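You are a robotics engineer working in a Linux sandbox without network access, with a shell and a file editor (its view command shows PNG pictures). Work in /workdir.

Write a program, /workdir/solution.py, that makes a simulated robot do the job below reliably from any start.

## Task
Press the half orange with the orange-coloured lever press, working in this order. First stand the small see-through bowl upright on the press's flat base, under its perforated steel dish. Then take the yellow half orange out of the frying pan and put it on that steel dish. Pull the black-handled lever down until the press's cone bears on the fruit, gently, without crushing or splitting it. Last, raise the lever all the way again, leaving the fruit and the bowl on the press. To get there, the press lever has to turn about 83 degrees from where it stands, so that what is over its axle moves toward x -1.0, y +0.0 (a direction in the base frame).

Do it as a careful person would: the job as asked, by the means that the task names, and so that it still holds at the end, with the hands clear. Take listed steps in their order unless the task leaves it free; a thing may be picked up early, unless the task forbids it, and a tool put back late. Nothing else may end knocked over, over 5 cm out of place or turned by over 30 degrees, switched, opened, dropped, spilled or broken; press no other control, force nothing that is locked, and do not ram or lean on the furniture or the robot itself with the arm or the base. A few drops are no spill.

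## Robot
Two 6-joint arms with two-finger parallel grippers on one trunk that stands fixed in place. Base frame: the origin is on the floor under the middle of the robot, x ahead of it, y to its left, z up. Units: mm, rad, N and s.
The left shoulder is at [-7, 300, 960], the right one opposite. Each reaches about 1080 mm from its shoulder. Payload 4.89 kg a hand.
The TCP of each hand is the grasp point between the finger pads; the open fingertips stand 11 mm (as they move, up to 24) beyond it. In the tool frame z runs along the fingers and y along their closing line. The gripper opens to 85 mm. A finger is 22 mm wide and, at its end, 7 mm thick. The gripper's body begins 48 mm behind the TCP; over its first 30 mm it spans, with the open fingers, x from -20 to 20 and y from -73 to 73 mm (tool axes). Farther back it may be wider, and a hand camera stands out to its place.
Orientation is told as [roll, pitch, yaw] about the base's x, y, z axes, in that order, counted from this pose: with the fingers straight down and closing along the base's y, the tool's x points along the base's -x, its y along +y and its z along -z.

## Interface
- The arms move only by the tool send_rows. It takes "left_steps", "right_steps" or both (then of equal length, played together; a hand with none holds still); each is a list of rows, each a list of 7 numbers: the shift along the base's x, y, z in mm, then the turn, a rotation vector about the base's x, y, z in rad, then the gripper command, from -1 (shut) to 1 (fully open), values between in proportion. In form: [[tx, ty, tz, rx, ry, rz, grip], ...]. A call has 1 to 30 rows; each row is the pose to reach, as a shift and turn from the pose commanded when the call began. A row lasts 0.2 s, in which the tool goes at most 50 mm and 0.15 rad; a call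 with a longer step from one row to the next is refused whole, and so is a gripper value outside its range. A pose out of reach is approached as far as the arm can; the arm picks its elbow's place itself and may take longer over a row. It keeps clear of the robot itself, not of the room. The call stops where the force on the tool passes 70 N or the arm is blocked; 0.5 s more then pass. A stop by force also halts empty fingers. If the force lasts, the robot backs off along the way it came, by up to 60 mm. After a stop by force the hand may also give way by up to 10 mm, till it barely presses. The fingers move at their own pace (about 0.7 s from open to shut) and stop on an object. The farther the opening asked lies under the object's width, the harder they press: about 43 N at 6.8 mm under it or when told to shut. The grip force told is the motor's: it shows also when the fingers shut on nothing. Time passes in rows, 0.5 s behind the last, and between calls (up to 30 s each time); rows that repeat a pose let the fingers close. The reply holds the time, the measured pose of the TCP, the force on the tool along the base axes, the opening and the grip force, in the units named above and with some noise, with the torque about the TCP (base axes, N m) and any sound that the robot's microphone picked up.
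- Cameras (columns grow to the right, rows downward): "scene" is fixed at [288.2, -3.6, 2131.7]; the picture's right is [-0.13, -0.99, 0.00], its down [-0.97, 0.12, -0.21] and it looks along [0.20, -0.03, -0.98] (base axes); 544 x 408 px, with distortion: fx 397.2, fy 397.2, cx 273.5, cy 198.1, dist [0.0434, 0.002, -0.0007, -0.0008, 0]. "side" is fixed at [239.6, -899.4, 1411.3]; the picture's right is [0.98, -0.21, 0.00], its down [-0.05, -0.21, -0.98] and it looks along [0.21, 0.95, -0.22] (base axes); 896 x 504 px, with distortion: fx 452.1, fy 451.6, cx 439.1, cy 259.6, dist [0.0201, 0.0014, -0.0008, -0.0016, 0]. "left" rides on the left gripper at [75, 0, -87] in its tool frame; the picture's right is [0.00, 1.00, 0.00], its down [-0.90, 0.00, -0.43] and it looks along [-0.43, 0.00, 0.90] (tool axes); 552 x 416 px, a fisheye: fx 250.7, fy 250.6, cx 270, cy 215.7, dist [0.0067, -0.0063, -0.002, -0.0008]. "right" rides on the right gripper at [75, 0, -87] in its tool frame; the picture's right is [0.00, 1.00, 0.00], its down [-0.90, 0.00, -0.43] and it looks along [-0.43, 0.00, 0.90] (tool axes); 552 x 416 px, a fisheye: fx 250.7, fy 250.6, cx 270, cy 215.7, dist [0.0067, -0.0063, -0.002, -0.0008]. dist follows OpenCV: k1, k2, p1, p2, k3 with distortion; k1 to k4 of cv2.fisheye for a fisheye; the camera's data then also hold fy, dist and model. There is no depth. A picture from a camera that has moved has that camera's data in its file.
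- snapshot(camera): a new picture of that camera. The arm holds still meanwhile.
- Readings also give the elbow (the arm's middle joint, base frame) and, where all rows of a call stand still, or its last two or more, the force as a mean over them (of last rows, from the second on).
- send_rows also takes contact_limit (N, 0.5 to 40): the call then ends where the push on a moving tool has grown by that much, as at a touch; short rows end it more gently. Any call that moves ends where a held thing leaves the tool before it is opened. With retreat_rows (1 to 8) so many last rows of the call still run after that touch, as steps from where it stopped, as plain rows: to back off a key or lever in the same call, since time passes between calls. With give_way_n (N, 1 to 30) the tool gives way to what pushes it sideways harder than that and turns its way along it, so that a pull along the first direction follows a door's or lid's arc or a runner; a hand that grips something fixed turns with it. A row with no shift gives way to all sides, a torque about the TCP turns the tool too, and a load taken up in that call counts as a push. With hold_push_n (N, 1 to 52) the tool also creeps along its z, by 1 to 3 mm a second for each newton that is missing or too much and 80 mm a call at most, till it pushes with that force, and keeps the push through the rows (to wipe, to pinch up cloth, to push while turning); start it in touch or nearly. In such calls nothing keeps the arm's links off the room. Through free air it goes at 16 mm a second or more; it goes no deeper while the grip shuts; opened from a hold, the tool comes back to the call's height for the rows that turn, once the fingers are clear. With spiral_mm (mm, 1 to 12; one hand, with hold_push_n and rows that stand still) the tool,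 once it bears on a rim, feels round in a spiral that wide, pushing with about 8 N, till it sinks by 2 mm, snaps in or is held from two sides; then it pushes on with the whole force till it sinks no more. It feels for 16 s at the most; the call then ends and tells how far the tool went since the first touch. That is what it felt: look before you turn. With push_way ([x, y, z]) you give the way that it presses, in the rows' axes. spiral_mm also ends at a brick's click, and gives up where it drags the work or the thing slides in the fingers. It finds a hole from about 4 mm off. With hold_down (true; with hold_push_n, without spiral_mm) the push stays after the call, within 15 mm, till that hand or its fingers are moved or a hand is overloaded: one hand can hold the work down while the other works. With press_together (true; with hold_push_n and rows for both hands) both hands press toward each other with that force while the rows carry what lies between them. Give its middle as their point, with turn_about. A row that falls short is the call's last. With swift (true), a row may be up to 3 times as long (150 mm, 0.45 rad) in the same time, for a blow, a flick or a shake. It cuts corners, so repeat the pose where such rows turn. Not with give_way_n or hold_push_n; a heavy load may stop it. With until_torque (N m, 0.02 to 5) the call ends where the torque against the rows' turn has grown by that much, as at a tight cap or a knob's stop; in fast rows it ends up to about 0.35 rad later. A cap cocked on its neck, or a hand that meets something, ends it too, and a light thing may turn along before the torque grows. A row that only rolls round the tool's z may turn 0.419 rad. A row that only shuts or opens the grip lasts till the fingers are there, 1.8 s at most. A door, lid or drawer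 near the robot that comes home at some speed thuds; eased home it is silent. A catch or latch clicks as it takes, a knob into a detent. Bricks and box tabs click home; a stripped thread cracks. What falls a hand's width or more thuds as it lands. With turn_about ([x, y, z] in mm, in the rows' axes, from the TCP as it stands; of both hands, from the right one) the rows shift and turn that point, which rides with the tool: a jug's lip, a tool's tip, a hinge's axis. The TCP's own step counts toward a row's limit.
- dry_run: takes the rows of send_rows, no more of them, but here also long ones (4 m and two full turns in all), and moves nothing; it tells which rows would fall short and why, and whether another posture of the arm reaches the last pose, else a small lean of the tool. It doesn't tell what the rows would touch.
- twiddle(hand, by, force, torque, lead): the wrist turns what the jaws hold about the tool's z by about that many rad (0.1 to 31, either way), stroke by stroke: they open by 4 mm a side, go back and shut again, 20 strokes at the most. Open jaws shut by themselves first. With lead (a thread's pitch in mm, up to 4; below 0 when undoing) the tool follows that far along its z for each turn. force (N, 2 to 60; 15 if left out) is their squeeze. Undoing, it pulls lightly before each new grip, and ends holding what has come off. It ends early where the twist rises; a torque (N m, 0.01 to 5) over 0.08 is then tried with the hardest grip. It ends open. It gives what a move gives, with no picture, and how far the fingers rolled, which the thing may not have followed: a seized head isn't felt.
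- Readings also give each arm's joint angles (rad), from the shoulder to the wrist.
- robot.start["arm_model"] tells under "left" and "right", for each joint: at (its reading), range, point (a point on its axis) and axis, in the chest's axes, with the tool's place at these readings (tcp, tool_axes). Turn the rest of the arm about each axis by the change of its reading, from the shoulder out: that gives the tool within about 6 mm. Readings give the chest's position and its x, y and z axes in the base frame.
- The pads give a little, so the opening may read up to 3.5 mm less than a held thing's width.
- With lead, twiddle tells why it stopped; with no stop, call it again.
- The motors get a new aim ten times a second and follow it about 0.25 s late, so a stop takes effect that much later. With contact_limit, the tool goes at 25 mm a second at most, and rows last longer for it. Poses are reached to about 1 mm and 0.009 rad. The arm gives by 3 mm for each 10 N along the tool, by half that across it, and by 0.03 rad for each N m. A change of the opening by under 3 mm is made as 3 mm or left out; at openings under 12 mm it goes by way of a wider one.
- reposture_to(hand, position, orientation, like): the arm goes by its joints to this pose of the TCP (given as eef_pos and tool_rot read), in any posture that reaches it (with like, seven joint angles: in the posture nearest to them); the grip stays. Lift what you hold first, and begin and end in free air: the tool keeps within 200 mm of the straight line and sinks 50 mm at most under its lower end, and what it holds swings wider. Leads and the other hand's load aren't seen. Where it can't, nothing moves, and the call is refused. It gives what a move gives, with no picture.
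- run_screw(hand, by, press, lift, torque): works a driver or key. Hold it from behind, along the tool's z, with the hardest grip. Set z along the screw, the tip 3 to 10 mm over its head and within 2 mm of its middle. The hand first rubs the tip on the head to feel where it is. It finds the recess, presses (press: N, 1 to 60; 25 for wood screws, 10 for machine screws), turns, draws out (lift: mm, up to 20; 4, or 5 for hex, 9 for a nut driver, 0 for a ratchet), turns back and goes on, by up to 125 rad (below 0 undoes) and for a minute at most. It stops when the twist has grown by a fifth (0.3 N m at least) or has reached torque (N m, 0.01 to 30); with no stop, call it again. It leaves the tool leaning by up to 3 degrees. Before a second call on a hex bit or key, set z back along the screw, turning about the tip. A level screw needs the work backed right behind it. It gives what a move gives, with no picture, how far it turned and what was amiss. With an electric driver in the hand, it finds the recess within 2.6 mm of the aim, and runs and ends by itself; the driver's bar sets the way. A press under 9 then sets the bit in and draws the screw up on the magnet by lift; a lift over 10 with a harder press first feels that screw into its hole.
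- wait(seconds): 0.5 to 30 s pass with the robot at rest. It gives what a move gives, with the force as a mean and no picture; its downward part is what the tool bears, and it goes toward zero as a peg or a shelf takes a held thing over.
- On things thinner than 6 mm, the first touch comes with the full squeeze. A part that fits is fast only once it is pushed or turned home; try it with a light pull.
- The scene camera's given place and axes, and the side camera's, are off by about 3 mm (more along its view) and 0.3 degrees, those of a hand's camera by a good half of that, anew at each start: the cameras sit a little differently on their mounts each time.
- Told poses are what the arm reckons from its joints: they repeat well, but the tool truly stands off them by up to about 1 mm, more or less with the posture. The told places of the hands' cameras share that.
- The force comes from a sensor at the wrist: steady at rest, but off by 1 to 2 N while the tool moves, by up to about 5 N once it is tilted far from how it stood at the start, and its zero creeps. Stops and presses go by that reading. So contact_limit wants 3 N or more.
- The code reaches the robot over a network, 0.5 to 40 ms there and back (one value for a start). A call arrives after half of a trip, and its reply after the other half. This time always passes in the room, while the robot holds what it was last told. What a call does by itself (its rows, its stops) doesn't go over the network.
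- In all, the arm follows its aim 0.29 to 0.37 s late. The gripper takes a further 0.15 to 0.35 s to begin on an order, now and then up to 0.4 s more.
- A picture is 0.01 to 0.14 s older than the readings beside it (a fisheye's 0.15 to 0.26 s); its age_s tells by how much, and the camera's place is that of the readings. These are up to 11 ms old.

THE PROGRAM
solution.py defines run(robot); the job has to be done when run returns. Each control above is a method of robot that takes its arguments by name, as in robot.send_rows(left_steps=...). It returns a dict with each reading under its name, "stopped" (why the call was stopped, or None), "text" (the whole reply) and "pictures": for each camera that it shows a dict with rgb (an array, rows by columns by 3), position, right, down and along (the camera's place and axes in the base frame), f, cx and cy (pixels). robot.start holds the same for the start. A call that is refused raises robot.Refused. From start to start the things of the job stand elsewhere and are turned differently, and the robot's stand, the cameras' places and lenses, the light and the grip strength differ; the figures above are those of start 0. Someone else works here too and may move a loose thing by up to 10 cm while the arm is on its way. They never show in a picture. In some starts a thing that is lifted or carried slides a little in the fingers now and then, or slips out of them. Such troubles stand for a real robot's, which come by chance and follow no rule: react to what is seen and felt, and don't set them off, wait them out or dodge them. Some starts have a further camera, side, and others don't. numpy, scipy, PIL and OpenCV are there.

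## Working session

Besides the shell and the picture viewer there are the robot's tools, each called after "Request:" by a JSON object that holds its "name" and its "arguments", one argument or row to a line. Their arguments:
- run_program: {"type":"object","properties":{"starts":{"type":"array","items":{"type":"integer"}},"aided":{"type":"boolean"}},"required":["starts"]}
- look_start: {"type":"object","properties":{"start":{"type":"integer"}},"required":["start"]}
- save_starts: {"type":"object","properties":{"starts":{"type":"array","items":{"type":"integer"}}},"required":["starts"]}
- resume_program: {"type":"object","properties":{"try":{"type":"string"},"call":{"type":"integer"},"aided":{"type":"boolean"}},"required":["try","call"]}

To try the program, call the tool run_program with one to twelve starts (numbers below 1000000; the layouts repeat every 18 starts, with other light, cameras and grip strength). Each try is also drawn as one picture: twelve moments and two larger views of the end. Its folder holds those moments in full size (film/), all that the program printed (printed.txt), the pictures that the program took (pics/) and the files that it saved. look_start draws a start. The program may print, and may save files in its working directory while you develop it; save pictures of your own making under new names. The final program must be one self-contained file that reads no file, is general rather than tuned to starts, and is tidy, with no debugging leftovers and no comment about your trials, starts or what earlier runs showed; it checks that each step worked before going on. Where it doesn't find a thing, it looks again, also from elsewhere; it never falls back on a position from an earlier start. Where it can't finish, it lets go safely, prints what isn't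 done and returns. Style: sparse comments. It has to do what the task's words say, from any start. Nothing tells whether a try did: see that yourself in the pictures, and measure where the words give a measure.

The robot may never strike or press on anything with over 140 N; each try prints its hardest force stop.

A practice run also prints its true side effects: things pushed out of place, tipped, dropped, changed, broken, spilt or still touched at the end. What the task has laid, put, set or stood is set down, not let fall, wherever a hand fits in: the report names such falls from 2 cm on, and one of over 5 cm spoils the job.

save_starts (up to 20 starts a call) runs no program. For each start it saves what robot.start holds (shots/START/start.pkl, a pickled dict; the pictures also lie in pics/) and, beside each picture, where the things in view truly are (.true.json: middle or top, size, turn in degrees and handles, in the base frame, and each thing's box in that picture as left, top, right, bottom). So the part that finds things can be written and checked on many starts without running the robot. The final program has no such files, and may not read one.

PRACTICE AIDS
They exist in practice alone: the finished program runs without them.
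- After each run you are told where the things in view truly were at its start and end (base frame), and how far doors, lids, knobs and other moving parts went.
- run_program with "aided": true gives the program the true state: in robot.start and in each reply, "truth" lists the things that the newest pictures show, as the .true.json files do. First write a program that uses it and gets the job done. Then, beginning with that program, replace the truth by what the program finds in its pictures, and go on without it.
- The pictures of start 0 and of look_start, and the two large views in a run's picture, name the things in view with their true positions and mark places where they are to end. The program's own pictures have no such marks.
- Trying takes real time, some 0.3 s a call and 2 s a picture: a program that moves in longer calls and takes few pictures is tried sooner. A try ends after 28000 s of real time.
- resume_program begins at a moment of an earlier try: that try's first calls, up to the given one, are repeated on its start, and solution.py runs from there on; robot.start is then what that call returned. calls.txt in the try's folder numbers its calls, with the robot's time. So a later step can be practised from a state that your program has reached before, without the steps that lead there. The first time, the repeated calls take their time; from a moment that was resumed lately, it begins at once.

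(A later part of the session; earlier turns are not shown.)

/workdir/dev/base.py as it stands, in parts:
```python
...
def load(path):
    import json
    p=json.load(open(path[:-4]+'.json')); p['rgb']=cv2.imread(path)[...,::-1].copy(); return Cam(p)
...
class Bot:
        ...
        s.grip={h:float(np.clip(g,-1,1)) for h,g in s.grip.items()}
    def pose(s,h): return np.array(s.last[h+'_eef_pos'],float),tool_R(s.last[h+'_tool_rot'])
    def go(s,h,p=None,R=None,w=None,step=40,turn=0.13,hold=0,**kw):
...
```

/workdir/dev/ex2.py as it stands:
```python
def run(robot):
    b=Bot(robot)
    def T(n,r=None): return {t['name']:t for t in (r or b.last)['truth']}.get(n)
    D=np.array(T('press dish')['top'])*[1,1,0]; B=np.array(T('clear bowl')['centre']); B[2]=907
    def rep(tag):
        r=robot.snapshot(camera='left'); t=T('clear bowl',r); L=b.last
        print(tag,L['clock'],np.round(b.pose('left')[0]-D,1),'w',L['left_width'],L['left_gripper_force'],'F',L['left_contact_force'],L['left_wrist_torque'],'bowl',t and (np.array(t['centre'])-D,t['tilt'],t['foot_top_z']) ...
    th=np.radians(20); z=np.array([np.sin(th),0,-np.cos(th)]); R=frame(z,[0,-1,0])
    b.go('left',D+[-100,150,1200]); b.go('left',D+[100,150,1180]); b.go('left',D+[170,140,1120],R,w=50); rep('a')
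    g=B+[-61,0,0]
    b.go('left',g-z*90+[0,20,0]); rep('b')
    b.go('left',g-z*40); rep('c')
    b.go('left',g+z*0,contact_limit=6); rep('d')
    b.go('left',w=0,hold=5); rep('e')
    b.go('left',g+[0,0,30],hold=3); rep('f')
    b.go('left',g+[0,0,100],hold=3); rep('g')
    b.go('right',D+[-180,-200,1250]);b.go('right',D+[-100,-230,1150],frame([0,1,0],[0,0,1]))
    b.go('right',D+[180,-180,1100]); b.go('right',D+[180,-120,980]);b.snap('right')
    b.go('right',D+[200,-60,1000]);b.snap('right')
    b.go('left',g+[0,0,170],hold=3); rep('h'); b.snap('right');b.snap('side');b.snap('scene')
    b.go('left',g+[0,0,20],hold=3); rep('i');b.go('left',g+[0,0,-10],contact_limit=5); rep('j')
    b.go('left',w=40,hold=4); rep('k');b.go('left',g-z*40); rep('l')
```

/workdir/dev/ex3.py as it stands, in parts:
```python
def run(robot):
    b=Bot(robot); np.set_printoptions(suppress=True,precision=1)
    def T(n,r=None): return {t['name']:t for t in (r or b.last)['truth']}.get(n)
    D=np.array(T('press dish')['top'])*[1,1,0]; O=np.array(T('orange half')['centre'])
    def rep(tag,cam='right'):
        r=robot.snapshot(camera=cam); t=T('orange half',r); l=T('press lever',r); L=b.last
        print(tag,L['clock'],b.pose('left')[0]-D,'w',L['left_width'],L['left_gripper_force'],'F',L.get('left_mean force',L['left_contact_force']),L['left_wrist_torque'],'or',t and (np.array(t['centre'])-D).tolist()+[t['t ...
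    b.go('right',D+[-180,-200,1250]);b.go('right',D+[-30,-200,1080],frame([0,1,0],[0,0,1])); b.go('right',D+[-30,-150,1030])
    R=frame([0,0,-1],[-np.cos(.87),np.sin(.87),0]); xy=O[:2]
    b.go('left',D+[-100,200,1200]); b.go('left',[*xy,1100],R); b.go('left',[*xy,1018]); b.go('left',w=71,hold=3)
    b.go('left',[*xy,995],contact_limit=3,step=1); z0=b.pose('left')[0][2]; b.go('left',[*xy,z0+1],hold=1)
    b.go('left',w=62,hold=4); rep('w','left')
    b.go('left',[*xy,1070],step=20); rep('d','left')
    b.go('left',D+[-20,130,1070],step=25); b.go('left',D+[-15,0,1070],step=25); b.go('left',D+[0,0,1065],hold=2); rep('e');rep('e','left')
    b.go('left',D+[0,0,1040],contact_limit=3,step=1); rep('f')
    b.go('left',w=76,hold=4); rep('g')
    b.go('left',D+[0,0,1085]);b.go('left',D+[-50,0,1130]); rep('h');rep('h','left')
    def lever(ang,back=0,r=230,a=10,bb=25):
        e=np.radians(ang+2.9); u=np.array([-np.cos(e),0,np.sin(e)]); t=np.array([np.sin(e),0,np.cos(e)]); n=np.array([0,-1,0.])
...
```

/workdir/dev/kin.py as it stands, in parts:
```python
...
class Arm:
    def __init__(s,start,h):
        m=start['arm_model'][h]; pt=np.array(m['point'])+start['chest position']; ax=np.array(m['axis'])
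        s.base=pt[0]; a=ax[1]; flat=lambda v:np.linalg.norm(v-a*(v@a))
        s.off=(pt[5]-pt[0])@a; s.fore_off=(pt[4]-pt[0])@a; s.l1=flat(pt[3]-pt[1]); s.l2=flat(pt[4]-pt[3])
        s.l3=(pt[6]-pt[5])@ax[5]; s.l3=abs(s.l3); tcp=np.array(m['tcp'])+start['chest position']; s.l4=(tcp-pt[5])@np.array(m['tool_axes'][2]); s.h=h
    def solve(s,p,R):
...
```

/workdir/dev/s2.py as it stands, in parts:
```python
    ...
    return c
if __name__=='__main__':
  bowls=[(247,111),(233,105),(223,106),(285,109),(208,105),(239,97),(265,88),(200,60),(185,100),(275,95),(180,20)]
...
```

View /workdir/v/a.jpg

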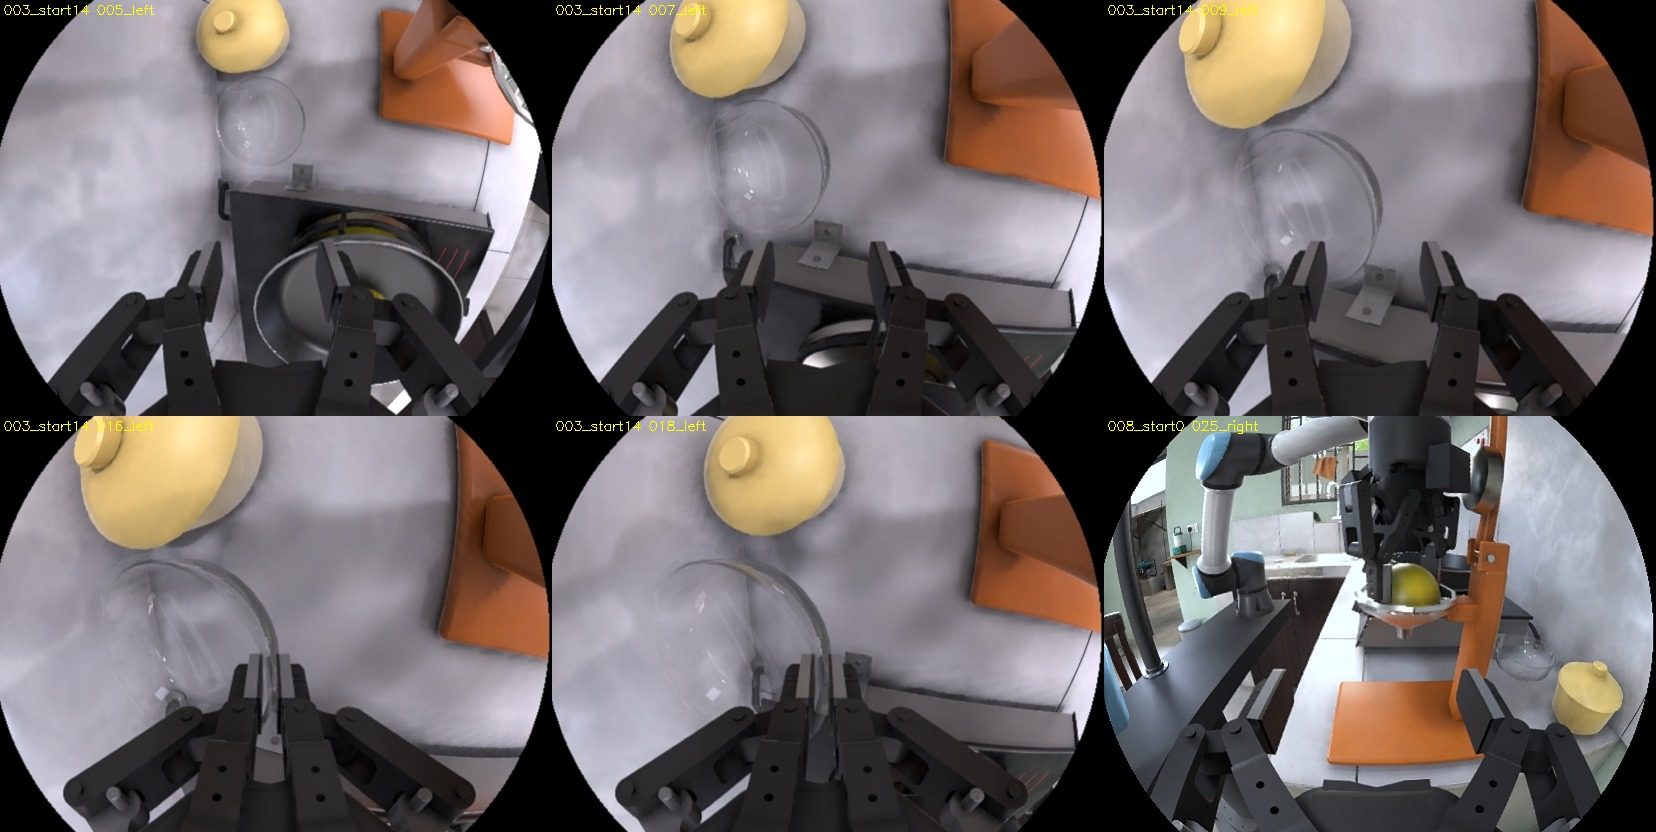

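```bash
mkdir -p /workdir/src; cd /workdir/src; cat > a_core.py <<'EOF'
"""Presses a half orange: bowl under the dish, fruit on the dish, lever down and up again.

Lengths are in mm. Work is done in the press frame: origin on the counter under the
middle of the dish, x toward the press's column, z up. A pose is (position, axes).
"""
import itertools

import cv2
import numpy as np
from scipy import ndimage, optimize
from scipy.spatial.transform import Rotation

X, Y, Z = np.eye(3)
FINGERS_DOWN = np.diag([-1.0, 1.0, -1.0])
TURN_MM = 200.0  # path length that counts as much as one radian

BASE_LOW, BASE_HIGH = np.array([-90.0, -72.5, 0.0]), np.array([110.0, 72.5, 14.0])
DISH_TOP, DISH_RADIUS = 172.0, 51.0
PIVOT = np.array([75.0, 0.0, 218.0])
LEVER_UP, LEVER_GRIP = np.radians(97.9), 230.0
BOWL_RADIUS, BOWL_FOOT, BOWL_HEIGHT = 61.0, 41.0, 47.0
FRUIT_RADIUS = 34.0
STOVE_TOP, PAN_FLOOR, PAN_RIM, PAN_RADIUS = 84.0, 129.0, 170.0, 111.0
POT_RADIUS, POT_LID = 59.0, 67.0


class Unfinished(Exception):
    pass


# ---------------------------------------------------------------- geometry

def norm(v):
    return np.linalg.norm(v, axis=-1)


def unit(v):
    return v / norm(v)[..., None]


def heading(angle):
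    angle = np.asarray(angle, float)
    return np.stack([np.cos(angle), np.sin(angle), np.zeros_like(angle)], -1)


def ring(count):
    return heading(np.linspace(0, 2 * np.pi, count, endpoint=False))


def turn(vector):
    vector = np.asarray(vector, float)
    return Rotation.from_rotvec(vector.reshape(-1, 3)).as_matrix().reshape(vector.shape + (3,))


def turn_between(a, b):
    change = b @ np.swapaxes(a, -1, -2)
    return Rotation.from_matrix(change.reshape(-1, 3, 3)).as_rotvec().reshape(change.shape[:-1])


def axes_from(z, x):
    z = unit(z)
    x = unit(x - z * np.sum(x * z, -1, keepdims=True))
    return np.stack([x, np.cross(z, x), z], -1)


def backed(pose, distance):
    return pose[0] - distance * pose[1][..., 2], pose[1]


def raised(pose, height):
    return pose[0] + height * Z, pose[1]


def stack(poses):
    return np.array([p for p, _ in poses]), np.array([r for _, r in poses])


def leg_lengths(path):
    p, r = path
    return np.hypot(norm(np.diff(p, axis=0)), TURN_MM * norm(turn_between(r[:-1], r[1:])))


def resample(path, step, pace=1.0):
    """Poses along a path, ends included, at most step * pace apart."""
    p, r = path
    along = np.r_[0, np.cumsum(leg_lengths(path) / pace + 1e-6)]
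    at = np.interp(np.linspace(0, along[-1], int(along[-1] / step) + 2), along, np.arange(len(p)))
    i = np.minimum(at.astype(int), len(p) - 2)
    part = (at - i)[:, None]
    return p[i] + part * (p[i + 1] - p[i]), turn(part * turn_between(r[i], r[i + 1])) @ r[i]


class Frame:
    def __init__(self, origin=(0.0, 0.0, 0.0), yaw=0.0):
        self.origin, self.yaw, self.axes = np.array(origin, float), yaw, turn(yaw * Z)

    def to_base(self, points):
        return points @ self.axes.T + self.origin

    def from_base(self, points):
        return (points - self.origin) @ self.axes


def lever_line(angle):
    return np.array([-np.cos(angle), 0.0, np.sin(angle)])


# ---------------------------------------------------------------- clearance

def box(low, high):
    middle, half = np.float32([np.add(high, low), np.subtract(high, low)])[..., None] / 2

    def distance(points):
        q = np.abs(points - middle) - half
        return np.sqrt((np.maximum(q, 0) ** 2).sum(0)) + np.minimum(q.max(0), 0)
    return distance


def rod(a, b, radius):
    a, span = np.float32([a, np.subtract(b, a)])[..., None]

    def distance(points):
        q = points - a
        q = q - span * np.clip((q * span).sum(0) / ((span ** 2).sum() + 1e-6), 0, 1)
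        return np.sqrt((q * q).sum(0)) - radius
    return distance


def cone(foot, r0, r1, height, hollow=False):
    """An upright truncated cone, or only its wall."""
    foot = np.float32(foot)[:, None]

    def distance(points):
        x, y, z = points - foot
        r = np.sqrt(x * x + y * y)
        t = np.clip(((r - r0) * (r1 - r0) + z * height) / ((r1 - r0) ** 2 + height ** 2), 0, 1)
        d = (r - r0 - t * (r1 - r0)) ** 2 + (z - t * height) ** 2
        if hollow:
            return np.sqrt(d) - 2
        d = np.minimum(d, np.maximum(r - r0, 0) ** 2 + z * z)
        d = np.sqrt(np.minimum(d, np.maximum(r - r1, 0) ** 2 + (z - height) ** 2))
        return np.where((z > 0) & (z < height) & (r < r0 + z * (r1 - r0) / height), -d, d)
    return distance


class Room:
    """The press, the kitchen's fixtures around it, and the loose things as last seen."""

    def __init__(self):
        self.solids = {
            "counter": [box((-130, -105, -900), (400, 2000, 0))],
            "wall": [box((340, -2000, -900), (900, 2000, 2000))],
            "cupboards": [box((30, -2000, 680), (400, 2000, 2000))],
            "stove": [box((-66, 171, -10), (295, 900, STOVE_TOP)), box((-35, 550, 0), (265, 850, 290))],
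            "base": [box(BASE_LOW - 10 * Z, BASE_HIGH)],
            "column": [box((68, -17, 0), (100, 17, 231)), box((45, -12, 147), (70, 12, 170))],
            "dish": [cone((0, 0, 137), 9, DISH_RADIUS, 28), cone((0, 0, 164), 52, 52, 10),
                     rod((0, 0, 132), (0, 0, 145), 8)],
        }
        self.set_lever(LEVER_UP)

    def set_lever(self, angle):
        line, across = lever_line(angle), lever_line(angle - np.pi / 2)
        pad = PIVOT + 76 * line + 10 * across
        self.solids["lever"] = [rod(PIVOT, PIVOT + 272 * line, 14), rod(pad - 18 * line, pad + 18 * line, 14),
                                rod(pad - 18 * Y, pad + 18 * Y, 18)]

    def set_pan(self, rim):
        floor = rim - (PAN_RIM - PAN_FLOOR) * Z
        self.solids["pan"] = [cone(floor - 45 * Z, 95, 88, 45), cone(floor, 86, PAN_RADIUS, 41, hollow=True),
                              rod(rim + (-85, 70, -5), rim + (-205, 165, 10), 12)]

    def set_pot(self, lid):
        self.solids["pot"] = [cone(lid - POT_LID * Z, 52, POT_RADIUS + 1, POT_LID), cone(lid, POT_RADIUS, 12, 30)]

    def set_bowl(self, rim):
        self.solids["bowl"] = [cone(rim - 35 * Z, 53, BOWL_RADIUS + 1, 35, hollow=True),
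                               cone(rim - BOWL_HEIGHT * Z, BOWL_FOOT, 53, 12)]

    def set_fruit(self, face):
        self.solids["fruit"] = [rod(face, face, FRUIT_RADIUS)]

    def distance(self, points, skip=()):
        flat = np.ascontiguousarray(np.float32(points).reshape(-1, 3).T)
        nearest = np.full(flat.shape[1], 1e3, np.float32)
        for name, parts in self.solids.items():
            for part in parts if name not in skip else ():
                np.minimum(nearest, part(flat), out=nearest)
        return nearest.reshape(points.shape[:-1])

    def in_sight(self, eye, points, skip=()):
        along = np.linspace(0, 0.95, 48)[:, None, None]
        eye = np.asarray(eye)[..., None, None, :]
        return self.distance(eye + along * (points - eye), skip).min(-2) > 2


def fingertip(width):
    return 24 - 13 * (width / 85) ** 2.5


def hand_balls(width):
    """Balls (x, y, z, radius) in the tool frame that cover the gripper and its camera."""
    tip = fingertip(width)
    balls = [(0, 0, z, 39) for z in range(-125, -290, -20)]
    for side in (-1, 1):
        root = np.array([side * (width / 2 + 14), tip - 44])
        knuckle = np.array([side * (48 + 0.16 * width), 0.12 * width - 72])
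        for x in (-7, 7):
            balls += [(x, side * (width / 2 + 4), tip - back, 4) for back in (4, 14, 24, 34)]
            balls += [(x, *link, 10) for link in np.linspace(root, knuckle, 4)]
        balls += [(0, 35 * side, -75, 20), (0, 12 * side, -66, 20), (86, 8 * side, -93, 14), (74, 8 * side, -101, 14),
                  (55, 5 * side, -112, 9), (-44, 8 * side, -87, 11), (-44, 8 * side, -106, 11)]
    return np.array(balls, float)


class Arm:
    """Closed-form posture of one arm, elbow up, from the robot's own arm model."""

    def __init__(self, start, name):
        model, chest = start["arm_model"][name], np.array(start["chest position"])
        point, axis = np.array(model["point"]) + chest, np.array(model["axis"])
        self.shoulder, self.limits = point[0], np.array(model["range"])[[3, 4, 6]]
        self.fore_offset, self.offset = (point[4:6] - point[0]) @ axis[1]
        self.upper, self.fore = norm(np.cross(point[[3, 4]] - point[[1, 3]], axis[1]))
        self.wrist = abs((point[6] - point[5]) @ axis[5])
        self.tool = (np.array(model["tcp"]) + chest - point[5]) @ np.array(model["tool_axes"][2])

    def posture(self, p, r):
        """Balls that cover forearm and wrist, and margins (mm) to the limits of reach."""
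        def dot(a, b):
            return np.sum(a * b, -1)
        z, side = r[..., 2], np.sign(self.offset)
        centre = p - self.tool * z
        reach = centre - self.shoulder
        radius = norm(reach[..., :2])
        swing = np.arctan2(reach[..., 1], reach[..., 0]) - np.arcsin(np.clip(self.offset / radius, -1, 1))
        ahead, across = heading(swing), heading(swing + np.pi / 2)
        link = unit(np.cross(z, across))
        bend = centre - self.wrist * link
        out, up = dot(bend - self.shoulder, ahead), (bend - self.shoulder)[..., 2]
        span = np.hypot(out, up)
        a, b = self.upper, self.fore
        lean = np.arctan2(out, up) - np.arccos(np.clip((span ** 2 + a * a - b * b) / (2 * span * a), -1, 1))
        fold = np.arccos(np.clip((span ** 2 - a * a - b * b) / (2 * a * b), -1, 1))
        pitch = lean + fold - np.arctan2(-link[..., 2], dot(link, ahead))
        middle = self.limits[1].mean()
        pitch = (pitch - middle + np.pi) % (2 * np.pi) + middle - np.pi
        roll = np.arctan2(dot(link, r[..., 1]), -dot(link, r[..., 0]))
        angles = [self.limits[0, 1] - fold, self.limits[1, 1] - pitch, pitch - self.limits[1, 0],
                  self.limits[2, 1] - np.abs(roll), np.arccos(np.abs(dot(z, across)) * 0.9999) - 0.25]
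        margins = np.stack([TURN_MM * angle for angle in angles] + [a + b - span - 5, radius - 170], -1)
        elbow = (self.shoulder + a * (ahead * np.sin(lean)[..., None] + Z * np.cos(lean)[..., None])
                 + self.fore_offset * across)
        inner = bend + (self.fore_offset - self.offset) * across
        links = [(elbow, inner), (inner - 22 * side * across, bend), (bend - 22 * link, centre)]
        balls = [u + t * (v - u) for (u, v), count in zip(links, (8, 4, 4)) for t in np.linspace(0, 1, count)]
        return np.stack(balls, -2), np.repeat([50.0, 44.0, 43.0], (8, 4, 4)), margins


# ---------------------------------------------------------------- motion

class Hand:
    def __init__(self, cell, name):
        self.cell, self.name = cell, name
        self.arm = Arm(cell.reading, name)
        self.opening = min(self.read("width"), 85.0)
        self.load = np.zeros((0, 4))

    def read(self, key):
        return self.cell.reading[f"{self.name}_{key}"]

    @property
    def pose(self):
        frame = self.cell.frame
        axes = Rotation.from_euler("xyz", self.read("tool_rot")).as_matrix() @ FINGERS_DOWN
        return frame.from_base(np.array(self.read("eef_pos"))), frame.axes.T @ axes

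    @property
    def force(self):
        mean = self.cell.reading.get(f"{self.name}_mean force", self.read("contact_force"))
        return np.array(mean) @ self.cell.frame.axes

    def gaps(self, pose, width=None, skip=()):
        frame, (p, r) = self.cell.frame, pose
        balls = np.vstack([hand_balls(self.read("width") if width is None else width), self.load])
        links, radii, margins = self.arm.posture(frame.to_base(p), frame.axes @ r)
        points = np.concatenate([balls[:, :3] @ np.swapaxes(r, -1, -2) + p[..., None, :], frame.from_base(links)], -2)
        return self.cell.room.distance(points, skip) - np.r_[balls[:, 3], radii], margins

    def clearance(self, pose, width=None, skip=()):
        return np.concatenate(self.gaps(pose, width, skip), -1).min(-1)

    def relax(self, path, wish):
        """Bends a path away from obstacles and joint limits, keeping its ends."""
        p, r = path
        probes = np.vstack([np.zeros(6), 0.5 * np.eye(6)])[:, None]
        legs = np.hstack([np.diff(p, axis=0), TURN_MM * turn_between(r[:-1], r[1:])])

        def bent(change):
            return p[1:-1] + change[..., :3], turn(change[..., 3:] / TURN_MM) @ r[1:-1]

        def cost(flat):
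            change = flat.reshape(-1, 6)
            pose = bent(change + probes)
            depth = -np.concatenate(self.gaps(pose), -1) / 8
            costs = (np.exp(np.minimum(depth, 1)) * np.maximum(depth, 1)).sum(-1) + (wish(pose) if wish else 0)
            steps = legs + np.diff(np.pad(change, ((1, 1), (0, 0))), axis=0)
            slope = (costs[1:] - costs[0]).T / 0.5 - 0.006 * np.diff(steps, axis=0)
            return costs[0].sum() + 0.003 * np.sum(steps ** 2), slope.ravel()

        best = optimize.minimize(cost, np.zeros(6 * (len(p) - 2)), jac=True, method="L-BFGS-B",
                                 options={"maxfun": 90, "ftol": 1e-4})
        inner = bent(best.x.reshape(-1, 6))
        return np.vstack([p[:1], inner[0], p[-1:]]), np.vstack([r[:1], inner[1], r[-1:]])

    def plan(self, goal, via=(), wish=None):
        start = self.pose
        ends = self.clearance(stack([start, goal])).min()
        over = [raised(pose, max(300 - pose[0][2], 0)) for pose in (backed(start, 30), backed(goal, 30))]
        hub = np.array([-140.0, 150.0 * np.sign(self.arm.offset * -1), 340.0]), FINGERS_DOWN
        best, most = None, min(ends - 2, 1.0)
        for detour in ([*via], over, [over[0], hub, over[1]]):
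            path = resample(stack([start, *detour, goal]), 18)
            if len(path[0]) > 2 and (wish or self.clearance(path).min() < 45):
                path = self.relax(path, wish)
            path = resample(path, 5)
            least = self.clearance(path).min()
            if least > most:
                best, most = path, least
            if most > min(ends - 3, 9):
                break
        return best

    def send(self, rows, **options):
        """Sends rows (shift and turn in the press frame); tells why they stopped, if they did."""
        rows = (np.reshape(rows, (-1, 2, 3)) @ self.cell.frame.axes.T).reshape(-1, 6)
        steps = [[*map(float, row), float(self.opening / 42.5 - 1)] for row in rows]
        self.cell.reading = self.cell.robot.send_rows(**{f"{self.name}_steps": steps}, **options)
        return self.cell.reading["stopped"]

    def play(self, path, step, touch=None, pace=1.0):
        """Runs along a path that starts at the hand; True if it came to the end."""
        p, r = resample(path, step, pace)
        p, r = np.vstack([p, p[-1:]]), np.vstack([r, r[-1:]])
        options = {"contact_limit": touch} if touch else {}
        for first in range(0, len(p) - 2, 29):
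            last = first + 30 + (first + 31 == len(p))
            rows = np.hstack([p[first + 1:last] - p[first], turn_between(r[first], r[first + 1:last])])
            if self.send(rows, **options):
                return False
        return True

    def slide(self, goal, step=5.0, touch=None):
        return self.play(stack([self.pose, goal]), step, touch)

    def move(self, goal, via=(), wish=None):
        """Goes to a pose on a free path, feeling its way where the path is narrow."""
        path = self.plan(goal, via, wish)
        if path is None:
            return False
        near = ndimage.minimum_filter1d(self.gaps(path)[0].min(-1), 7)[1:] < 25
        near = ndimage.binary_closing(np.pad(near, 8, "edge"), np.ones(9))[8:-8]
        cuts = [0, *(np.flatnonzero(np.diff(near)) + 1), len(near)]
        for first, last in zip(cuts, cuts[1:]):
            part = tuple(np.concatenate([[now], rest[first + 1:last + 1]]) for now, rest in zip(self.pose, path))
            if not self.play(part, *((10, 10) if near[first] else (14 if len(self.load) else 28,))):
                return False
        return norm(self.pose[0] - goal[0]) < 5

    def grip(self, width):
        self.opening = float(np.clip(width, 0, 85))
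        self.send(np.zeros((3, 6)))
EOF
cat > /workdir/dev/t_plan.py <<'EOF'
import sys,time,pickle
exec(open('/workdir/src/a_core.py').read())
np.set_printoptions(suppress=True,precision=1,linewidth=200)
import json,glob
class FakeCell:
    def __init__(s,n):
        s.reading=pickle.load(open(f'/workdir/shots/{n}/start.pkl','rb')); s.T={}
        for f in glob.glob(f'/workdir/shots/{n}/pics/*.true.json'):
            for t in json.load(open(f))['things']: s.T[t['name']]=t
        s.frame=Frame([*s.T['press dish']['top'][:2],860]); s.room=Room(); s.room.set_pan(np.array([110,277,170.])); s.room.set_pot(np.array([281,-35,67.]))
        s.bowl=s.frame.from_base(np.array([*s.T['clear bowl']['centre'][:2],907.]))
    def put(s,h,pose,w=None):
        s.reading[h+'_eef_pos']=s.frame.to_base(pose[0]); s.reading[h+'_tool_rot']=Rotation.from_matrix(pose[1]@FINGERS_DOWN).as_euler('xyz')
        if w is not None: s.reading[h+'_width']=w
if __name__=='__main__':
    c=FakeCell(0); L=Hand(c,'left'); Rr=Hand(c,'right')
    print(L.arm.offset,L.arm.fore_offset,L.arm.upper,L.arm.fore,L.arm.wrist,L.arm.tool,Rr.arm.offset,Rr.arm.fore_offset)
    b,_,m=L.arm.posture(c.frame.to_base(L.pose[0]),L.pose[1]); print(b[0],c.reading['left_elbow'],m,b[7:]); print(L.clearance(L.pose),Rr.clearance(Rr.pose))
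    t=time.time(); path=L.plan((np.array([170,110,130.]),axes_from(np.array([.2,0,-1]),-Y))); print(time.time()-t); print(np.c_[path[0],L.clearance(path)][::8])
EOF
cd /workdir/dev; python3 t_plan.py
```

```text
-134.01893999999996 -6.949579999999977 424.9851312114725 392.05149466911814 100.02993999999998 242.09813000000028 134.02345000000003 6.980200000000015
[ 154.8  358.7 1369.6] [154.0, 358.9, 1370.2] [503.  830.  353.3 508.9 263.8   7.3 289. ] [[ 352.2  247.9 1689.7]
 [ 363.   267.1 1689.7]
 [ 338.6  223.7 1689.7]
 [ 314.3  180.4 1689.7]
 [ 290.   137.1 1689.7]
 [ 270.8  147.9 1689.7]
 [ 306.3  127.9 1689.7]
 [ 341.7  108.  1689.6]
 [ 377.2   88.1 1689.6]]
7.264281855511058 49.825926535126655
0.07319855690002441
[[-162.8  248.6  587.5    7.3]
 [-145.2  241.5  558.2   31.9]
 [-125.9  233.1  530.3   50.8]
 [-106.3  224.7  502.6   67.9]
 [ -86.7  216.3  474.9   83.9]
 [ -67.   208.5  447.3   75. ]
 [ -46.9  201.1  420.    60.3]
 [ -26.3  193.3  393.4   50.1]
 [  -5.1  185.1  367.5   37.9]
 [  17.3  177.2  342.5   35.1]
 [  40.6  169.5  318.4   44.4]
 [  64.2  161.9  294.4   64.6]
 [  87.7  154.1  270.6   63.9]
 [ 111.2  146.3  246.8   40.1]
 [ 133.7  137.3  222.2   23.1]
 [ 151.3  124.9  193.9   21.9]
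 [ 162.7  114.5  161.1   30.5]]
```

```bash
cd /workdir/src; python3 - <<'EOF'
s=open('a_core.py').read()
s=s.replace("""        self.cell, self.name = cell, name
""","""        self.cell, self.name, self.side = cell, name, 1 if name == "left" else -1
""").replace("150.0 * np.sign(self.arm.offset * -1)","150.0 * self.side")
open('a_core.py','w').write(s)
EOF
cat > /workdir/dev/t_plan2.py <<'EOF'
from t_plan import *
def rim_grip(rim, azimuth, sway, side, lean):
    azimuth, sway, side, lean = np.broadcast_arrays(azimuth, sway, side, lean)
    sway, side, lean = sway[..., None], side[..., None], lean[..., None]
    out, along = heading(azimuth), heading(azimuth + np.pi / 2)
    down = -out * np.sin(lean) - Z * np.cos(lean)
    return rim + 59 * out - 5 * Z, axes_from(down * np.cos(sway) - along * np.sin(sway), side * along)
rad=np.radians
for n in(0,4,15,7):
  c=FakeCell(n); L=Hand(c,'left'); c.room.set_bowl(c.bowl)
  O=np.array(list(itertools.product(rad(np.arange(0,360,10)),rad(np.arange(-20,21,5)),(1,-1),rad([10,15,20])))).T
  t=time.time(); G=rim_grip(c.bowl,*O); cl=np.min([L.clearance(backed(G,s),36,('counter','bowl')) for s in(0,25,50)],0)
  print(n,c.bowl,time.time()-t)
  for th in(10,15,20):
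    m=np.where(np.isclose(O[3],rad(th)),cl,-99); i=m.argmax(); print('  ',th,np.degrees(O[[0,1],i]),O[2,i],cl[i].round(1))
  if n in(0,4,15):
   for x in(-5,-10,-15):
    for sway in(-10,0,10):
     print('place',x,sway,[L.clearance(rim_grip(np.array([x,0,66.]),rad(np.arange(150,220,15)),rad(sway),1,rad(l)),20,('bowl','base')).round().tolist() for l in(15,20,25)])
EOF
cd /workdir/dev; python3 t_plan2.py
```

```text
0 [247. 111.  47.] 0.07231521606445312
   10 [220. -15.] 1.0 26.7
   15 [200.  -5.] 1.0 22.4
   20 [200. -10.] 1.0 14.3
place -5 -10 [[-1.0, -1.0, -1.0, -1.0, -1.0], [1.0, 1.0, 1.0, 1.0, 1.0], [3.0, 4.0, 4.0, 4.0, 4.0]]
place -5 0 [[-2.0, -2.0, -2.0, -2.0, -2.0], [1.0, 1.0, 1.0, 1.0, 1.0], [3.0, 3.0, 4.0, 3.0, 3.0]]
place -5 10 [[-1.0, -1.0, -1.0, -1.0, -1.0], [1.0, 1.0, 1.0, 1.0, 1.0], [4.0, 4.0, 4.0, 4.0, -7.0]]
place -10 -10 [[1.0, 2.0, 2.0, 2.0, 2.0], [3.0, 4.0, 4.0, 4.0, 4.0], [6.0, 6.0, 7.0, 7.0, 6.0]]
place -10 0 [[0.0, 1.0, 1.0, 1.0, 0.0], [2.0, 3.0, 3.0, 3.0, 2.0], [6.0, 6.0, 6.0, 6.0, 6.0]]
place -10 10 [[2.0, 2.0, 2.0, 2.0, 1.0], [4.0, 4.0, 4.0, 4.0, -0.0], [6.0, 7.0, 7.0, 6.0, -8.0]]
place -15 -10 [[3.0, 4.0, 4.0, 4.0, 4.0], [5.0, 6.0, 7.0, 7.0, 7.0], [8.0, 9.0, 9.0, 9.0, 9.0]]
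place -15 0 [[2.0, 3.0, 3.0, 3.0, 2.0], [4.0, 5.0, 5.0, 5.0, 4.0], [8.0, 9.0, 9.0, 9.0, 8.0]]
place -15 10 [[4.0, 4.0, 4.0, 4.0, 3.0], [7.0, 7.0, 7.0, 6.0, -1.0], [9.0, 9.0, 9.0, 9.0, -9.0]]
4 [285. 109.  47.] 0.054483890533447266
   10 [210.  -5.] 1.0 39.5
   15 [200.  -5.] 1.0 35.1
   20 [180.   5.] 1.0 24.6
place -5 -10 [[-1.0, -1.0, -1.0, -1.0, -1.0], [1.0, 1.0, 1.0, 1.0, 1.0], [3.0, 4.0, 4.0, 4.0, 4.0]]
place -5 0 [[-2.0, -2.0, -2.0, -2.0, -2.0], [1.0, 1.0, 1.0, 1.0, 1.0], [3.0, 3.0, 4.0, 3.0, 3.0]]
place -5 10 [[-1.0, -1.0, -1.0, -1.0, -1.0], [1.0, 1.0, 1.0, 1.0, -1.0], [4.0, 4.0, 4.0, 4.0, -10.0]]
place -10 -10 [[1.0, 2.0, 2.0, 2.0, 2.0], [3.0, 4.0, 4.0, 4.0, 4.0], [6.0, 6.0, 7.0, 7.0, 6.0]]
place -10 0 [[0.0, 1.0, 1.0, 1.0, 0.0], [2.0, 3.0, 3.0, 3.0, 2.0], [6.0, 6.0, 6.0, 6.0, 6.0]]
place -10 10 [[2.0, 2.0, 2.0, 2.0, 1.0], [4.0, 4.0, 4.0, 4.0, -3.0], [6.0, 7.0, 7.0, 6.0, -11.0]]
place -15 -10 [[3.0, 4.0, 4.0, 4.0, 4.0], [5.0, 6.0, 7.0, 7.0, 7.0], [8.0, 9.0, 9.0, 9.0, 9.0]]
place -15 0 [[2.0, 3.0, 3.0, 3.0, 2.0], [4.0, 5.0, 5.0, 5.0, 4.0], [8.0, 9.0, 9.0, 9.0, 5.0]]
place -15 10 [[4.0, 4.0, 4.0, 4.0, 3.0], [7.0, 7.0, 7.0, 6.0, -4.0], [9.0, 9.0, 9.0, 9.0, -12.0]]
15 [265.  88.  47.] 0.052567243576049805
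   10 [210. -15.] 1.0 25.8
   15 [190.  -5.] 1.0 30.2
   20 [170.   5.] 1.0 19.7
place -5 -10 [[-1.0, -1.0, -1.0, -1.0, -1.0], [1.0, 1.0, 1.0, 1.0, 1.0], [3.0, 4.0, 4.0, 4.0, 4.0]]
place -5 0 [[-2.0, -2.0, -2.0, -2.0, -2.0], [1.0, 1.0, 1.0, 1.0, 1.0], [3.0, 3.0, 4.0, 3.0, 3.0]]
place -5 10 [[-1.0, -1.0, -1.0, -1.0, -1.0], [1.0, 1.0, 1.0, 1.0, 1.0], [4.0, 4.0, 4.0, 4.0, 3.0]]
place -10 -10 [[1.0, 2.0, 2.0, 2.0, 2.0], [3.0, 4.0, 4.0, 4.0, 4.0], [6.0, 6.0, 7.0, 7.0, 6.0]]
place -10 0 [[0.0, 1.0, 1.0, 1.0, 0.0], [2.0, 3.0, 3.0, 3.0, 2.0], [6.0, 6.0, 6.0, 6.0, 6.0]]
place -10 10 [[2.0, 2.0, 2.0, 2.0, 1.0], [4.0, 4.0, 4.0, 4.0, 3.0], [6.0, 7.0, 7.0, 6.0, 6.0]]
place -15 -10 [[3.0, 4.0, 4.0, 4.0, 4.0], [5.0, 6.0, 7.0, 7.0, 7.0], [8.0, 9.0, 9.0, 9.0, 9.0]]
place -15 0 [[2.0, 3.0, 3.0, 3.0, 2.0], [4.0, 5.0, 5.0, 5.0, 4.0], [8.0, 9.0, 9.0, 9.0, 8.0]]
place -15 10 [[4.0, 4.0, 4.0, 4.0, 3.0], [7.0, 7.0, 7.0, 6.0, 5.0], [9.0, 9.0, 9.0, 9.0, 8.0]]
7 [231. 106.  47.] 0.05269813537597656
   10 [210. -10.] 1.0 25.7
   15 [210. -15.] 1.0 17.3
   20 [200. -10.] 1.0 15.7
```

```bash
cd /workdir/src; cat > b_view.py <<'EOF'


# ---------------------------------------------------------------- pictures

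class View:
    """A picture and its camera, placed in a given frame."""

    def __init__(self, picture, frame):
        self.picture = picture
        self.rgb = np.ascontiguousarray(picture["rgb"])
        self.eye = frame.from_base(np.array(picture["position"], float))
        u, _, v = np.linalg.svd(np.array([picture[key] for key in ("right", "down", "along")], float))
        self.axes = u @ v @ frame.axes
        self.focus = np.array([picture["f"], picture.get("fy", picture["f"])])
        self.centre = np.array([picture["cx"], picture["cy"]])
        self.dist = np.r_[np.ravel(picture.get("dist", [])), np.zeros(5)]
        self.fisheye = picture.get("model") == "fisheye"

    def project(self, points):
        x, y, z = np.moveaxis((points - self.eye) @ self.axes.T, -1, 0)
        k = self.dist
        if self.fisheye:
            r = np.hypot(x, y) + 1e-9
            angle = np.minimum(np.arctan2(r, z), 1.6)
            gain = angle * np.polyval([k[3], k[2], k[1], k[0], 1], angle ** 2) / r
            u, v = x * gain, y * gain
        else:
            x, y = x / np.maximum(z, 1), y / np.maximum(z, 1)
            r2 = x * x + y * y
            gain = np.polyval([k[4], k[1], k[0], 1], r2)
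            u = x * gain + 2 * k[2] * x * y + k[3] * (r2 + 2 * x * x)
            v = y * gain + 2 * k[3] * x * y + k[2] * (r2 + 2 * y * y)
        return np.stack([u, v], -1) * self.focus + self.centre
EOF
cat > d_job.py <<'EOF'


# ---------------------------------------------------------------- the job

BOWL_PLACE = np.array([-12.0, 0.0, BASE_HIGH[2] + BOWL_HEIGHT])
FRUIT_PLACE = np.array([0.0, 0.0, DISH_TOP])
WALL_LEAN = np.radians(19)  # lean of the fingers at which the pinched bowl hangs level
FRUIT_PINCH, LEVER_PUSH = 10.0, 8.0  # N


def choices(*ranges):
    return np.array(list(itertools.product(*ranges)), float).T


def pick(poses, index):
    return poses[0][index], poses[1][index]


def rim_grip(rim, azimuth, sway, side, lean):
    azimuth, sway, side, lean = np.broadcast_arrays(azimuth, sway, side, lean)
    sway, side, lean = sway[..., None], side[..., None], lean[..., None]
    out, along = heading(azimuth), heading(azimuth + np.pi / 2)
    down = -out * np.sin(lean) - Z * np.cos(lean)
    return rim + (BOWL_RADIUS - 1) * out - 4 * Z, axes_from(down * np.cos(sway) - along * np.sin(sway), side * along)


def top_grip(point, yaw):
    way = heading(yaw)
    return point + 0 * way, axes_from(0 * way - Z, way)


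def handle_grip(angle):
    line, across = lever_line(angle), lever_line(angle - np.pi / 2)
    z = unit(-Y - 0.18 * across - 0.47 * line)
    return PIVOT + LEVER_GRIP * line + 3 * z, axes_from(z, -line)


class Cell:
    def __init__(self, robot):
        self.robot, self.reading = robot, robot.start
        self.frame, self.room = Frame(), Room()
        self.hand, self.helper = Hand(self, "left"), Hand(self, "right")

    def snap(self, camera):
        self.reading = self.robot.snapshot(camera=camera)
        return View(self.reading["pictures"][camera], self.frame)

    def look_at(self, target, size, distance, used=(), skip=()):
        """Takes a picture of a spot from a free place that is not near the used ones."""
        azimuth, rise, roll = choices(np.radians(range(0, 360, 30)), np.radians([30, 45, 60, 72, 84]),
                                      np.radians(range(0, 360, 45)))
        away = heading(azimuth) * np.cos(rise)[:, None] + Z * np.sin(rise)[:, None]
        eyes = target + distance * away
        axes = axes_from(-away, heading(roll)) @ turn(0.14 * Y)
        poses = eyes - axes @ [75, 0, -87], axes
        sight = self.room.in_sight(eyes[::8], target + size * ring(12), skip).mean(-1).repeat(8)
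        p, r = self.hand.pose
        travel = norm(poses[0] - p) + TURN_MM * norm(turn_between(r, axes))
        gap = self.hand.clearance(poses)
        score = 100 * sight + 25 * rise + 0.5 * np.minimum(gap, 45) - 0.04 * travel - 1e3 * (gap < 18)
        for eye in used:
            score -= 60 * np.exp(-(norm(eyes - eye) / 110) ** 2)
        for index in np.argsort(-score)[:4]:
            if gap[index] >= 18 and self.hand.move(pick(poses, index)):
                break
        return self.snap("left")


class Job(Cell):
    def __init__(self, robot):
        super().__init__(robot)
        self.bowl = self.fruit = None

    def survey(self):
        pictures = list(self.robot.start["pictures"].values())
        self.frame = find_press(pictures)
        self.room.set_pan(np.array([110, 277, 170.]))
        self.room.set_pot(np.array([281, -35, 67.]))
        self.helper.move((np.array([-40.0, -215.0, 215.0]), axes_from(Y, Z)),
                         via=[(np.array([-180.0, -200.0, 390.0]), FINGERS_DOWN)])
        self.snap("right")
        self.hand.move((np.array([-50.0, 110.0, 300.0]), FINGERS_DOWN))
        self.snap("left")

    def find_bowl(self, near):
        used = []
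        for target in (near, np.array([210.0, 80.0, 47.0]), np.array([0.0, 90.0, 47.0]), near):
            view = self.look_at(target, BOWL_RADIUS, 290, used, ("bowl",))
            used.append(view.eye)
            self.bowl = see_bowl(view, self.room)
            if self.bowl is not None:
                self.room.set_bowl(self.bowl)
                return
        raise Unfinished("the bowl is not to be seen")

    def bowl_grips(self):
        options = choices(np.radians(range(0, 360, 10)), np.radians(range(-20, 21, 5)), (1, -1), np.radians([11, 15, 19]))
        grips = rim_grip(self.bowl, *options)
        gap = np.min([self.hand.clearance(backed(grips, back), 38, ("counter", "base", "bowl")) for back in (0, 25, 50)], 0)
        score = np.minimum(gap, 28) - 20 * np.abs(options[1] + 0.1) - 25 * (WALL_LEAN - options[3]) + 3 * options[2]
        return options.T[[i for i in np.argsort(-score)[:3] if gap[i] > 3]]

    def take_bowl(self):
        hand = self.hand
        hand.grip(38)
        for _ in range(4):
            for option in self.bowl_grips():
                if hand.move(backed(rim_grip(self.bowl, *option), 50)):
                    break
            else:
                return None
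            seen = see_bowl(self.snap("left"), self.room)
            if seen is None:
                return None
            shift, self.bowl = norm(seen - self.bowl), seen
            self.room.set_bowl(seen)
            if shift < 8:
                break
        else:
            return None
        grip = rim_grip(self.bowl, *option)
        if hand.play(stack([hand.pose, backed(grip, 35), grip]), 5, touch=4):
            hand.grip(0)
            if 3 < hand.read("width") < 16:
                return option
            hand.grip(38)
        hand.slide(backed(hand.pose, 45), touch=8)
        return None

    def carry_bowl(self, option):
        hand = self.hand
        p, r = rim_grip(self.bowl, *option[:3], WALL_LEAN)
        wall = np.vstack([radius * ring(20) - depth * Z for radius, depth in ((61, 3), (55, 28), (41, 44))])
        hand.load = np.c_[(self.bowl + wall - p) @ r, np.full(len(wall), 3.0)]
        rim, upright = (self.bowl - p) @ r, r[2]
        del self.room.solids["bowl"]

        def level_and_low(pose):
            height = (pose[0] + pose[1] @ rim)[..., 2]
            return 12 * (1 - (pose[1] @ upright)[..., 2]) + 2e-5 * (height - 80) ** 2

        places = rim_grip(BOWL_PLACE + 14 * Z, np.radians(range(130, 231, 10)), *option[1:3], WALL_LEAN + 0.05)
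        gap = hand.clearance(places, skip=("base",))
        place = pick(places, np.argmax(gap - 0.2 * np.abs(np.arange(len(gap)) - 3)))
        before = [rim_grip(np.array(spot), np.radians(azimuth), *option[1:3], WALL_LEAN) for spot, azimuth in
                  (((140.0, 95.0, 140.0), 165), ((50.0, 95.0, 120.0), 150), ((-30.0, 60.0, 85.0), 145))]
        carried = hand.slide(raised(hand.pose, 22), touch=8)
        self.snap("left")
        carried = carried and hand.move(place, [pose for pose in before if pose[0][0] < p[0] - 30], level_and_low)
        self.snap("left"); self.snap("right")
        hand.load = hand.load[:0]
        return carried

    def release_bowl(self):
        hand = self.hand
        if hand.read("width") > 3:
            hand.slide(raised(hand.pose, -min(hand.pose[0][2] - 35, 120)), step=2, touch=3.5)
        self.snap("right")
        hand.grip(24)
        p, r = hand.pose
        out = unit(r[:, 1] * (1, 1, 0)) * -np.sign(r[2, 1])
        tipped = turn(0.4 * np.cross(Z, out)) @ r
        self.room.set_bowl(p - 60 * out + 4 * Z)
        return hand.move(backed((p + 22 * Z, tipped), 45), via=[(p + 16 * Z + 2 * out, turn(0.25 * np.cross(Z, out)) @ r)])

    def place_bowl(self):
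        near = np.array([210.0, 80.0, 47.0])
        for _ in range(7):
            self.find_bowl(near)
            if norm(self.bowl - BOWL_PLACE) < 14:
                return
            option = self.take_bowl()
            near = self.bowl
            if option is not None:
                carried = self.carry_bowl(option)
                near = BOWL_PLACE if carried else self.hand.pose[0] * (1, 1, 0) + (50, 0, BOWL_HEIGHT)
                self.release_bowl()
        raise Unfinished("the bowl is not under the dish")

    def find_fruit(self, near):
        used = []
        for target in (near, np.array([110.0, 277.0, PAN_FLOOR]), np.array([0.0, 90.0, 20.0]), near):
            view = self.look_at(target + 15 * Z, FRUIT_RADIUS, 230, used, ("fruit",))
            used.append(view.eye)
            self.fruit = see_fruit(view, self.room)
            if self.fruit is not None:
                self.room.set_fruit(self.fruit)
                return
        raise Unfinished("the fruit is not to be seen")

    def best_top_grip(self, point, width):
        grips = top_grip(point, np.radians(range(0, 360, 10)))
        gap = np.min([self.hand.clearance(raised(grips, up), width, ("fruit",)) for up in (12, 30, 50)], 0)
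        gap = np.minimum(self.hand.gaps(raised(grips, 40), width, ("fruit",))[0].min(-1), 30) + gap
        return pick(grips, np.argmax(gap - 3 * norm(turn_between(FINGERS_DOWN, grips[1]))))

    def take_fruit(self):
        hand = self.hand
        hand.grip(85)
        for _ in range(4):
            grip = self.best_top_grip(self.fruit + fingertip(76) * Z, 85)
            if not hand.move(raised(grip, 45)):
                return False
            seen = see_fruit(self.snap("left"), self.room)
            if seen is None:
                return False
            shift, self.fruit = norm(seen - self.fruit), seen
            self.room.set_fruit(seen)
            if shift < 8:
                break
        else:
            return False
        grip = self.fruit + fingertip(76) * Z, grip[1]
        if hand.play(stack([hand.pose, raised(grip, 30), raised(grip, 10)]), 5, touch=4):
            hand.grip(76)
            hand.slide(raised(grip, -10), step=1, touch=3)
            if abs(hand.pose[0][2] - grip[0][2]) < 7:
                hand.slide(raised(hand.pose, fingertip(64) - fingertip(76) - 1))
                if self.pinch():
                    return True
        hand.grip(85)
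        hand.slide(raised(hand.pose, 45), touch=8)
        return False

    def pinch(self):
        """Closes on the fruit firmly enough to lift it and too lightly to dent it."""
        hand, width = self.hand, 2 * FRUIT_RADIUS - 6
        for _ in range(5):
            hand.grip(width)
            force = hand.read("gripper_force")
            if abs(force - FRUIT_PINCH) < 2.5:
                return True
            hand.grip(width + 7)
            width += (force - FRUIT_PINCH) / 3
        return False

    def carry_fruit(self):
        hand = self.hand
        del self.room.solids["fruit"]
        depth = hand.pose[0][2] - self.fruit[2]
        place = self.best_top_grip(FRUIT_PLACE + depth * Z, 72)
        hand.load = np.array([(*(26 * way[:2]), depth - 8, 8) for way in ring(10)])
        carried = hand.slide(raised(hand.pose, 25), touch=8)
        self.snap("left")
        carried = carried and hand.move(raised(place, 14), [raised(hand.pose, max(place[0][2] + 22 - hand.pose[0][2], 0))],
                                        lambda pose: 12 * (1 + pose[1][..., 2, 2]))
        self.snap("left"); self.snap("right")
        hand.load = hand.load[:0]
        return carried

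    def release_fruit(self):
        hand = self.hand
        if hand.read("gripper_force") > 2:
            hand.slide(raised(hand.pose, -min(hand.pose[0][2] - 10, 40)), step=1.5, touch=3)
        hand.grip(76)
        hand.slide(raised(hand.pose, 38), touch=8)

    def place_fruit(self):
        near = np.array([110.0, 277.0, PAN_FLOOR])
        for _ in range(7):
            self.find_fruit(near)
            if norm(self.fruit - FRUIT_PLACE) < 8:
                return
            near = self.fruit
            if self.take_fruit():
                near = FRUIT_PLACE if self.carry_fruit() else near
                self.release_fruit()
        raise Unfinished("the fruit is not on the dish")

    def swing(self, first, last, step, touch):
        arc = stack([handle_grip(angle) for angle in np.linspace(first, last, int(abs(last - first) / 0.03) + 2)])
        done = self.hand.play(arc, step, touch)
        return done

    def lever_angle(self):
        x, _, z = self.hand.pose[0] - 3 * self.hand.pose[1][:, 2] - PIVOT
        return np.arctan2(z, -x)

    def press(self):
        hand = self.hand
        hand.grip(70)
        if not hand.move(backed(handle_grip(LEVER_UP), 60)):
            raise Unfinished("the lever is out of reach")
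        self.snap("left")
        if not hand.slide(handle_grip(LEVER_UP), touch=5):
            raise Unfinished("the fingers did not get round the lever's handle")
        hand.grip(34)
        self.swing(LEVER_UP, np.radians(22), 10, 12)
        hand.grip(34)
        free = hand.force[2]
        self.snap("right")
        self.swing(self.lever_angle(), np.radians(4), 2, 4)
        for _ in range(12):
            hand.grip(34)
            push = hand.force[2] - free
            print("lever", np.degrees(self.lever_angle()).round(1), push.round(1))
            if push > LEVER_PUSH - 1:
                break
            hand.send([*(-Z * min((LEVER_PUSH - push) / 2.5, 1.5)), 0, 0, 0])
        self.reading = self.robot.wait(seconds=2)
        self.snap("right")
        self.swing(self.lever_angle(), np.radians(25), 3, None)
        self.swing(self.lever_angle(), LEVER_UP - 0.06, 10, 12)
        self.swing(self.lever_angle(), LEVER_UP + 0.06, 2, 4)
        print("top", np.degrees(self.lever_angle()).round(1))
        hand.grip(70)
        hand.slide(backed(hand.pose, 70), touch=8)
        hand.move((np.array([-120.0, 120.0, 330.0]), FINGERS_DOWN))
        self.snap("left"); self.snap("right")


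def run(robot):
    job = Job(robot)
    try:
        job.survey()
        job.place_bowl()
        job.place_fruit()
        job.press()
    except Unfinished as trouble:
        print("Not done:", trouble)
EOF
cat > /workdir/dev/log.py <<'EOF'


# ---- development logging
import pickle, time
np.set_printoptions(suppress=True, precision=1, linewidth=200)
LOG = []; CELL = []
def _T(reading): return {t['name']: t for t in reading.get('truth', [])}
_snap, _send, _plan, _init = Cell.snap, Hand.send, Hand.plan, Cell.__init__
def init(self, robot):
    CELL.append(self); _init(self, robot)
def snap(self, camera):
    import inspect
    v = _snap(self, camera); T = _T(self.reading); who = inspect.stack()[1].function
    if who == 'look_at': who = inspect.stack()[2].function
    p = dict(v.picture); rgb = p.pop('rgb')
    LOG.append(dict(pic=p, png=cv2.imencode('.png', rgb)[1], truth=T, who=who, camera=camera, frame=(self.frame.origin, self.frame.yaw), pose=(self.hand if camera == 'left' else self.helper).pose,
                    width=self.reading.get(camera + '_width'), clock=self.reading['clock']))
    pickle.dump(LOG, open('log.pkl', 'wb'))
    print('  SNAP', len(LOG) - 1, camera, who, *[f"{n[:6]} {self.frame.from_base(np.array(T[n]['centre']))} t{T[n]['tilt']}" for n in ('clear bowl', 'orange half') if n in T], T.get('press lever', {}).get('now', ''))
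    return v
def send(self, rows, **o):
    import inspect
    s = _send(self, rows, **o); who = '<'.join(f.function for f in inspect.stack()[1:5] if f.function not in ('play', 'run', '<module>'))
    print(self.read('eef_pos') and '', f"{self.cell.reading['clock']:.0f}", self.name[0], who, np.size(rows) // 6, self.pose[0], 'w', self.read('width'), self.read('gripper_force'), 'F', self.force, (s or '')[28:70])
    return s
def plan(self, goal, via=(), wish=None):
    t = time.time(); path = _plan(self, goal, via, wish)
    print('  PLAN', goal[0], 'NONE' if path is None else f'{self.clearance(path).min():.1f} len {len(path[0])*5} top {path[0][:,2].max():.0f}', f'{time.time()-t:.1f}s'); return path
Cell.snap, Hand.send, Hand.plan, Cell.__init__ = snap, send, plan, init
EOF
cat > /workdir/dev/stub.py <<'EOF'
def find_press(pictures):
    T = _T(CELL[0].robot.start); return Frame([*T['press dish']['top'][:2], 860])
def see_bowl(view, room):
    t = _T(CELL[0].reading).get('clear bowl')
    return t and CELL[0].frame.from_base(np.array(t['centre']) + 23.5 * Z)
def see_fruit(view, room):
    t = _T(CELL[0].reading).get('orange half')
    return t and CELL[0].frame.from_base(np.array([*t['centre'][:2], t['foot_top_z'][0]]))
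EOF
cat > /workdir/mk.sh <<'EOF'
#!/bin/bash
# mk.sh [dev parts...]  builds solution.py from src/ plus optional dev parts
cd /workdir; cat src/?_*.py > solution.py; for p in "$@"; do cat dev/$p.py >> solution.py; done
EOF
cd /workdir; ./mk.sh log stub; python3 -c "import solution"
```

```text
(no output)
```

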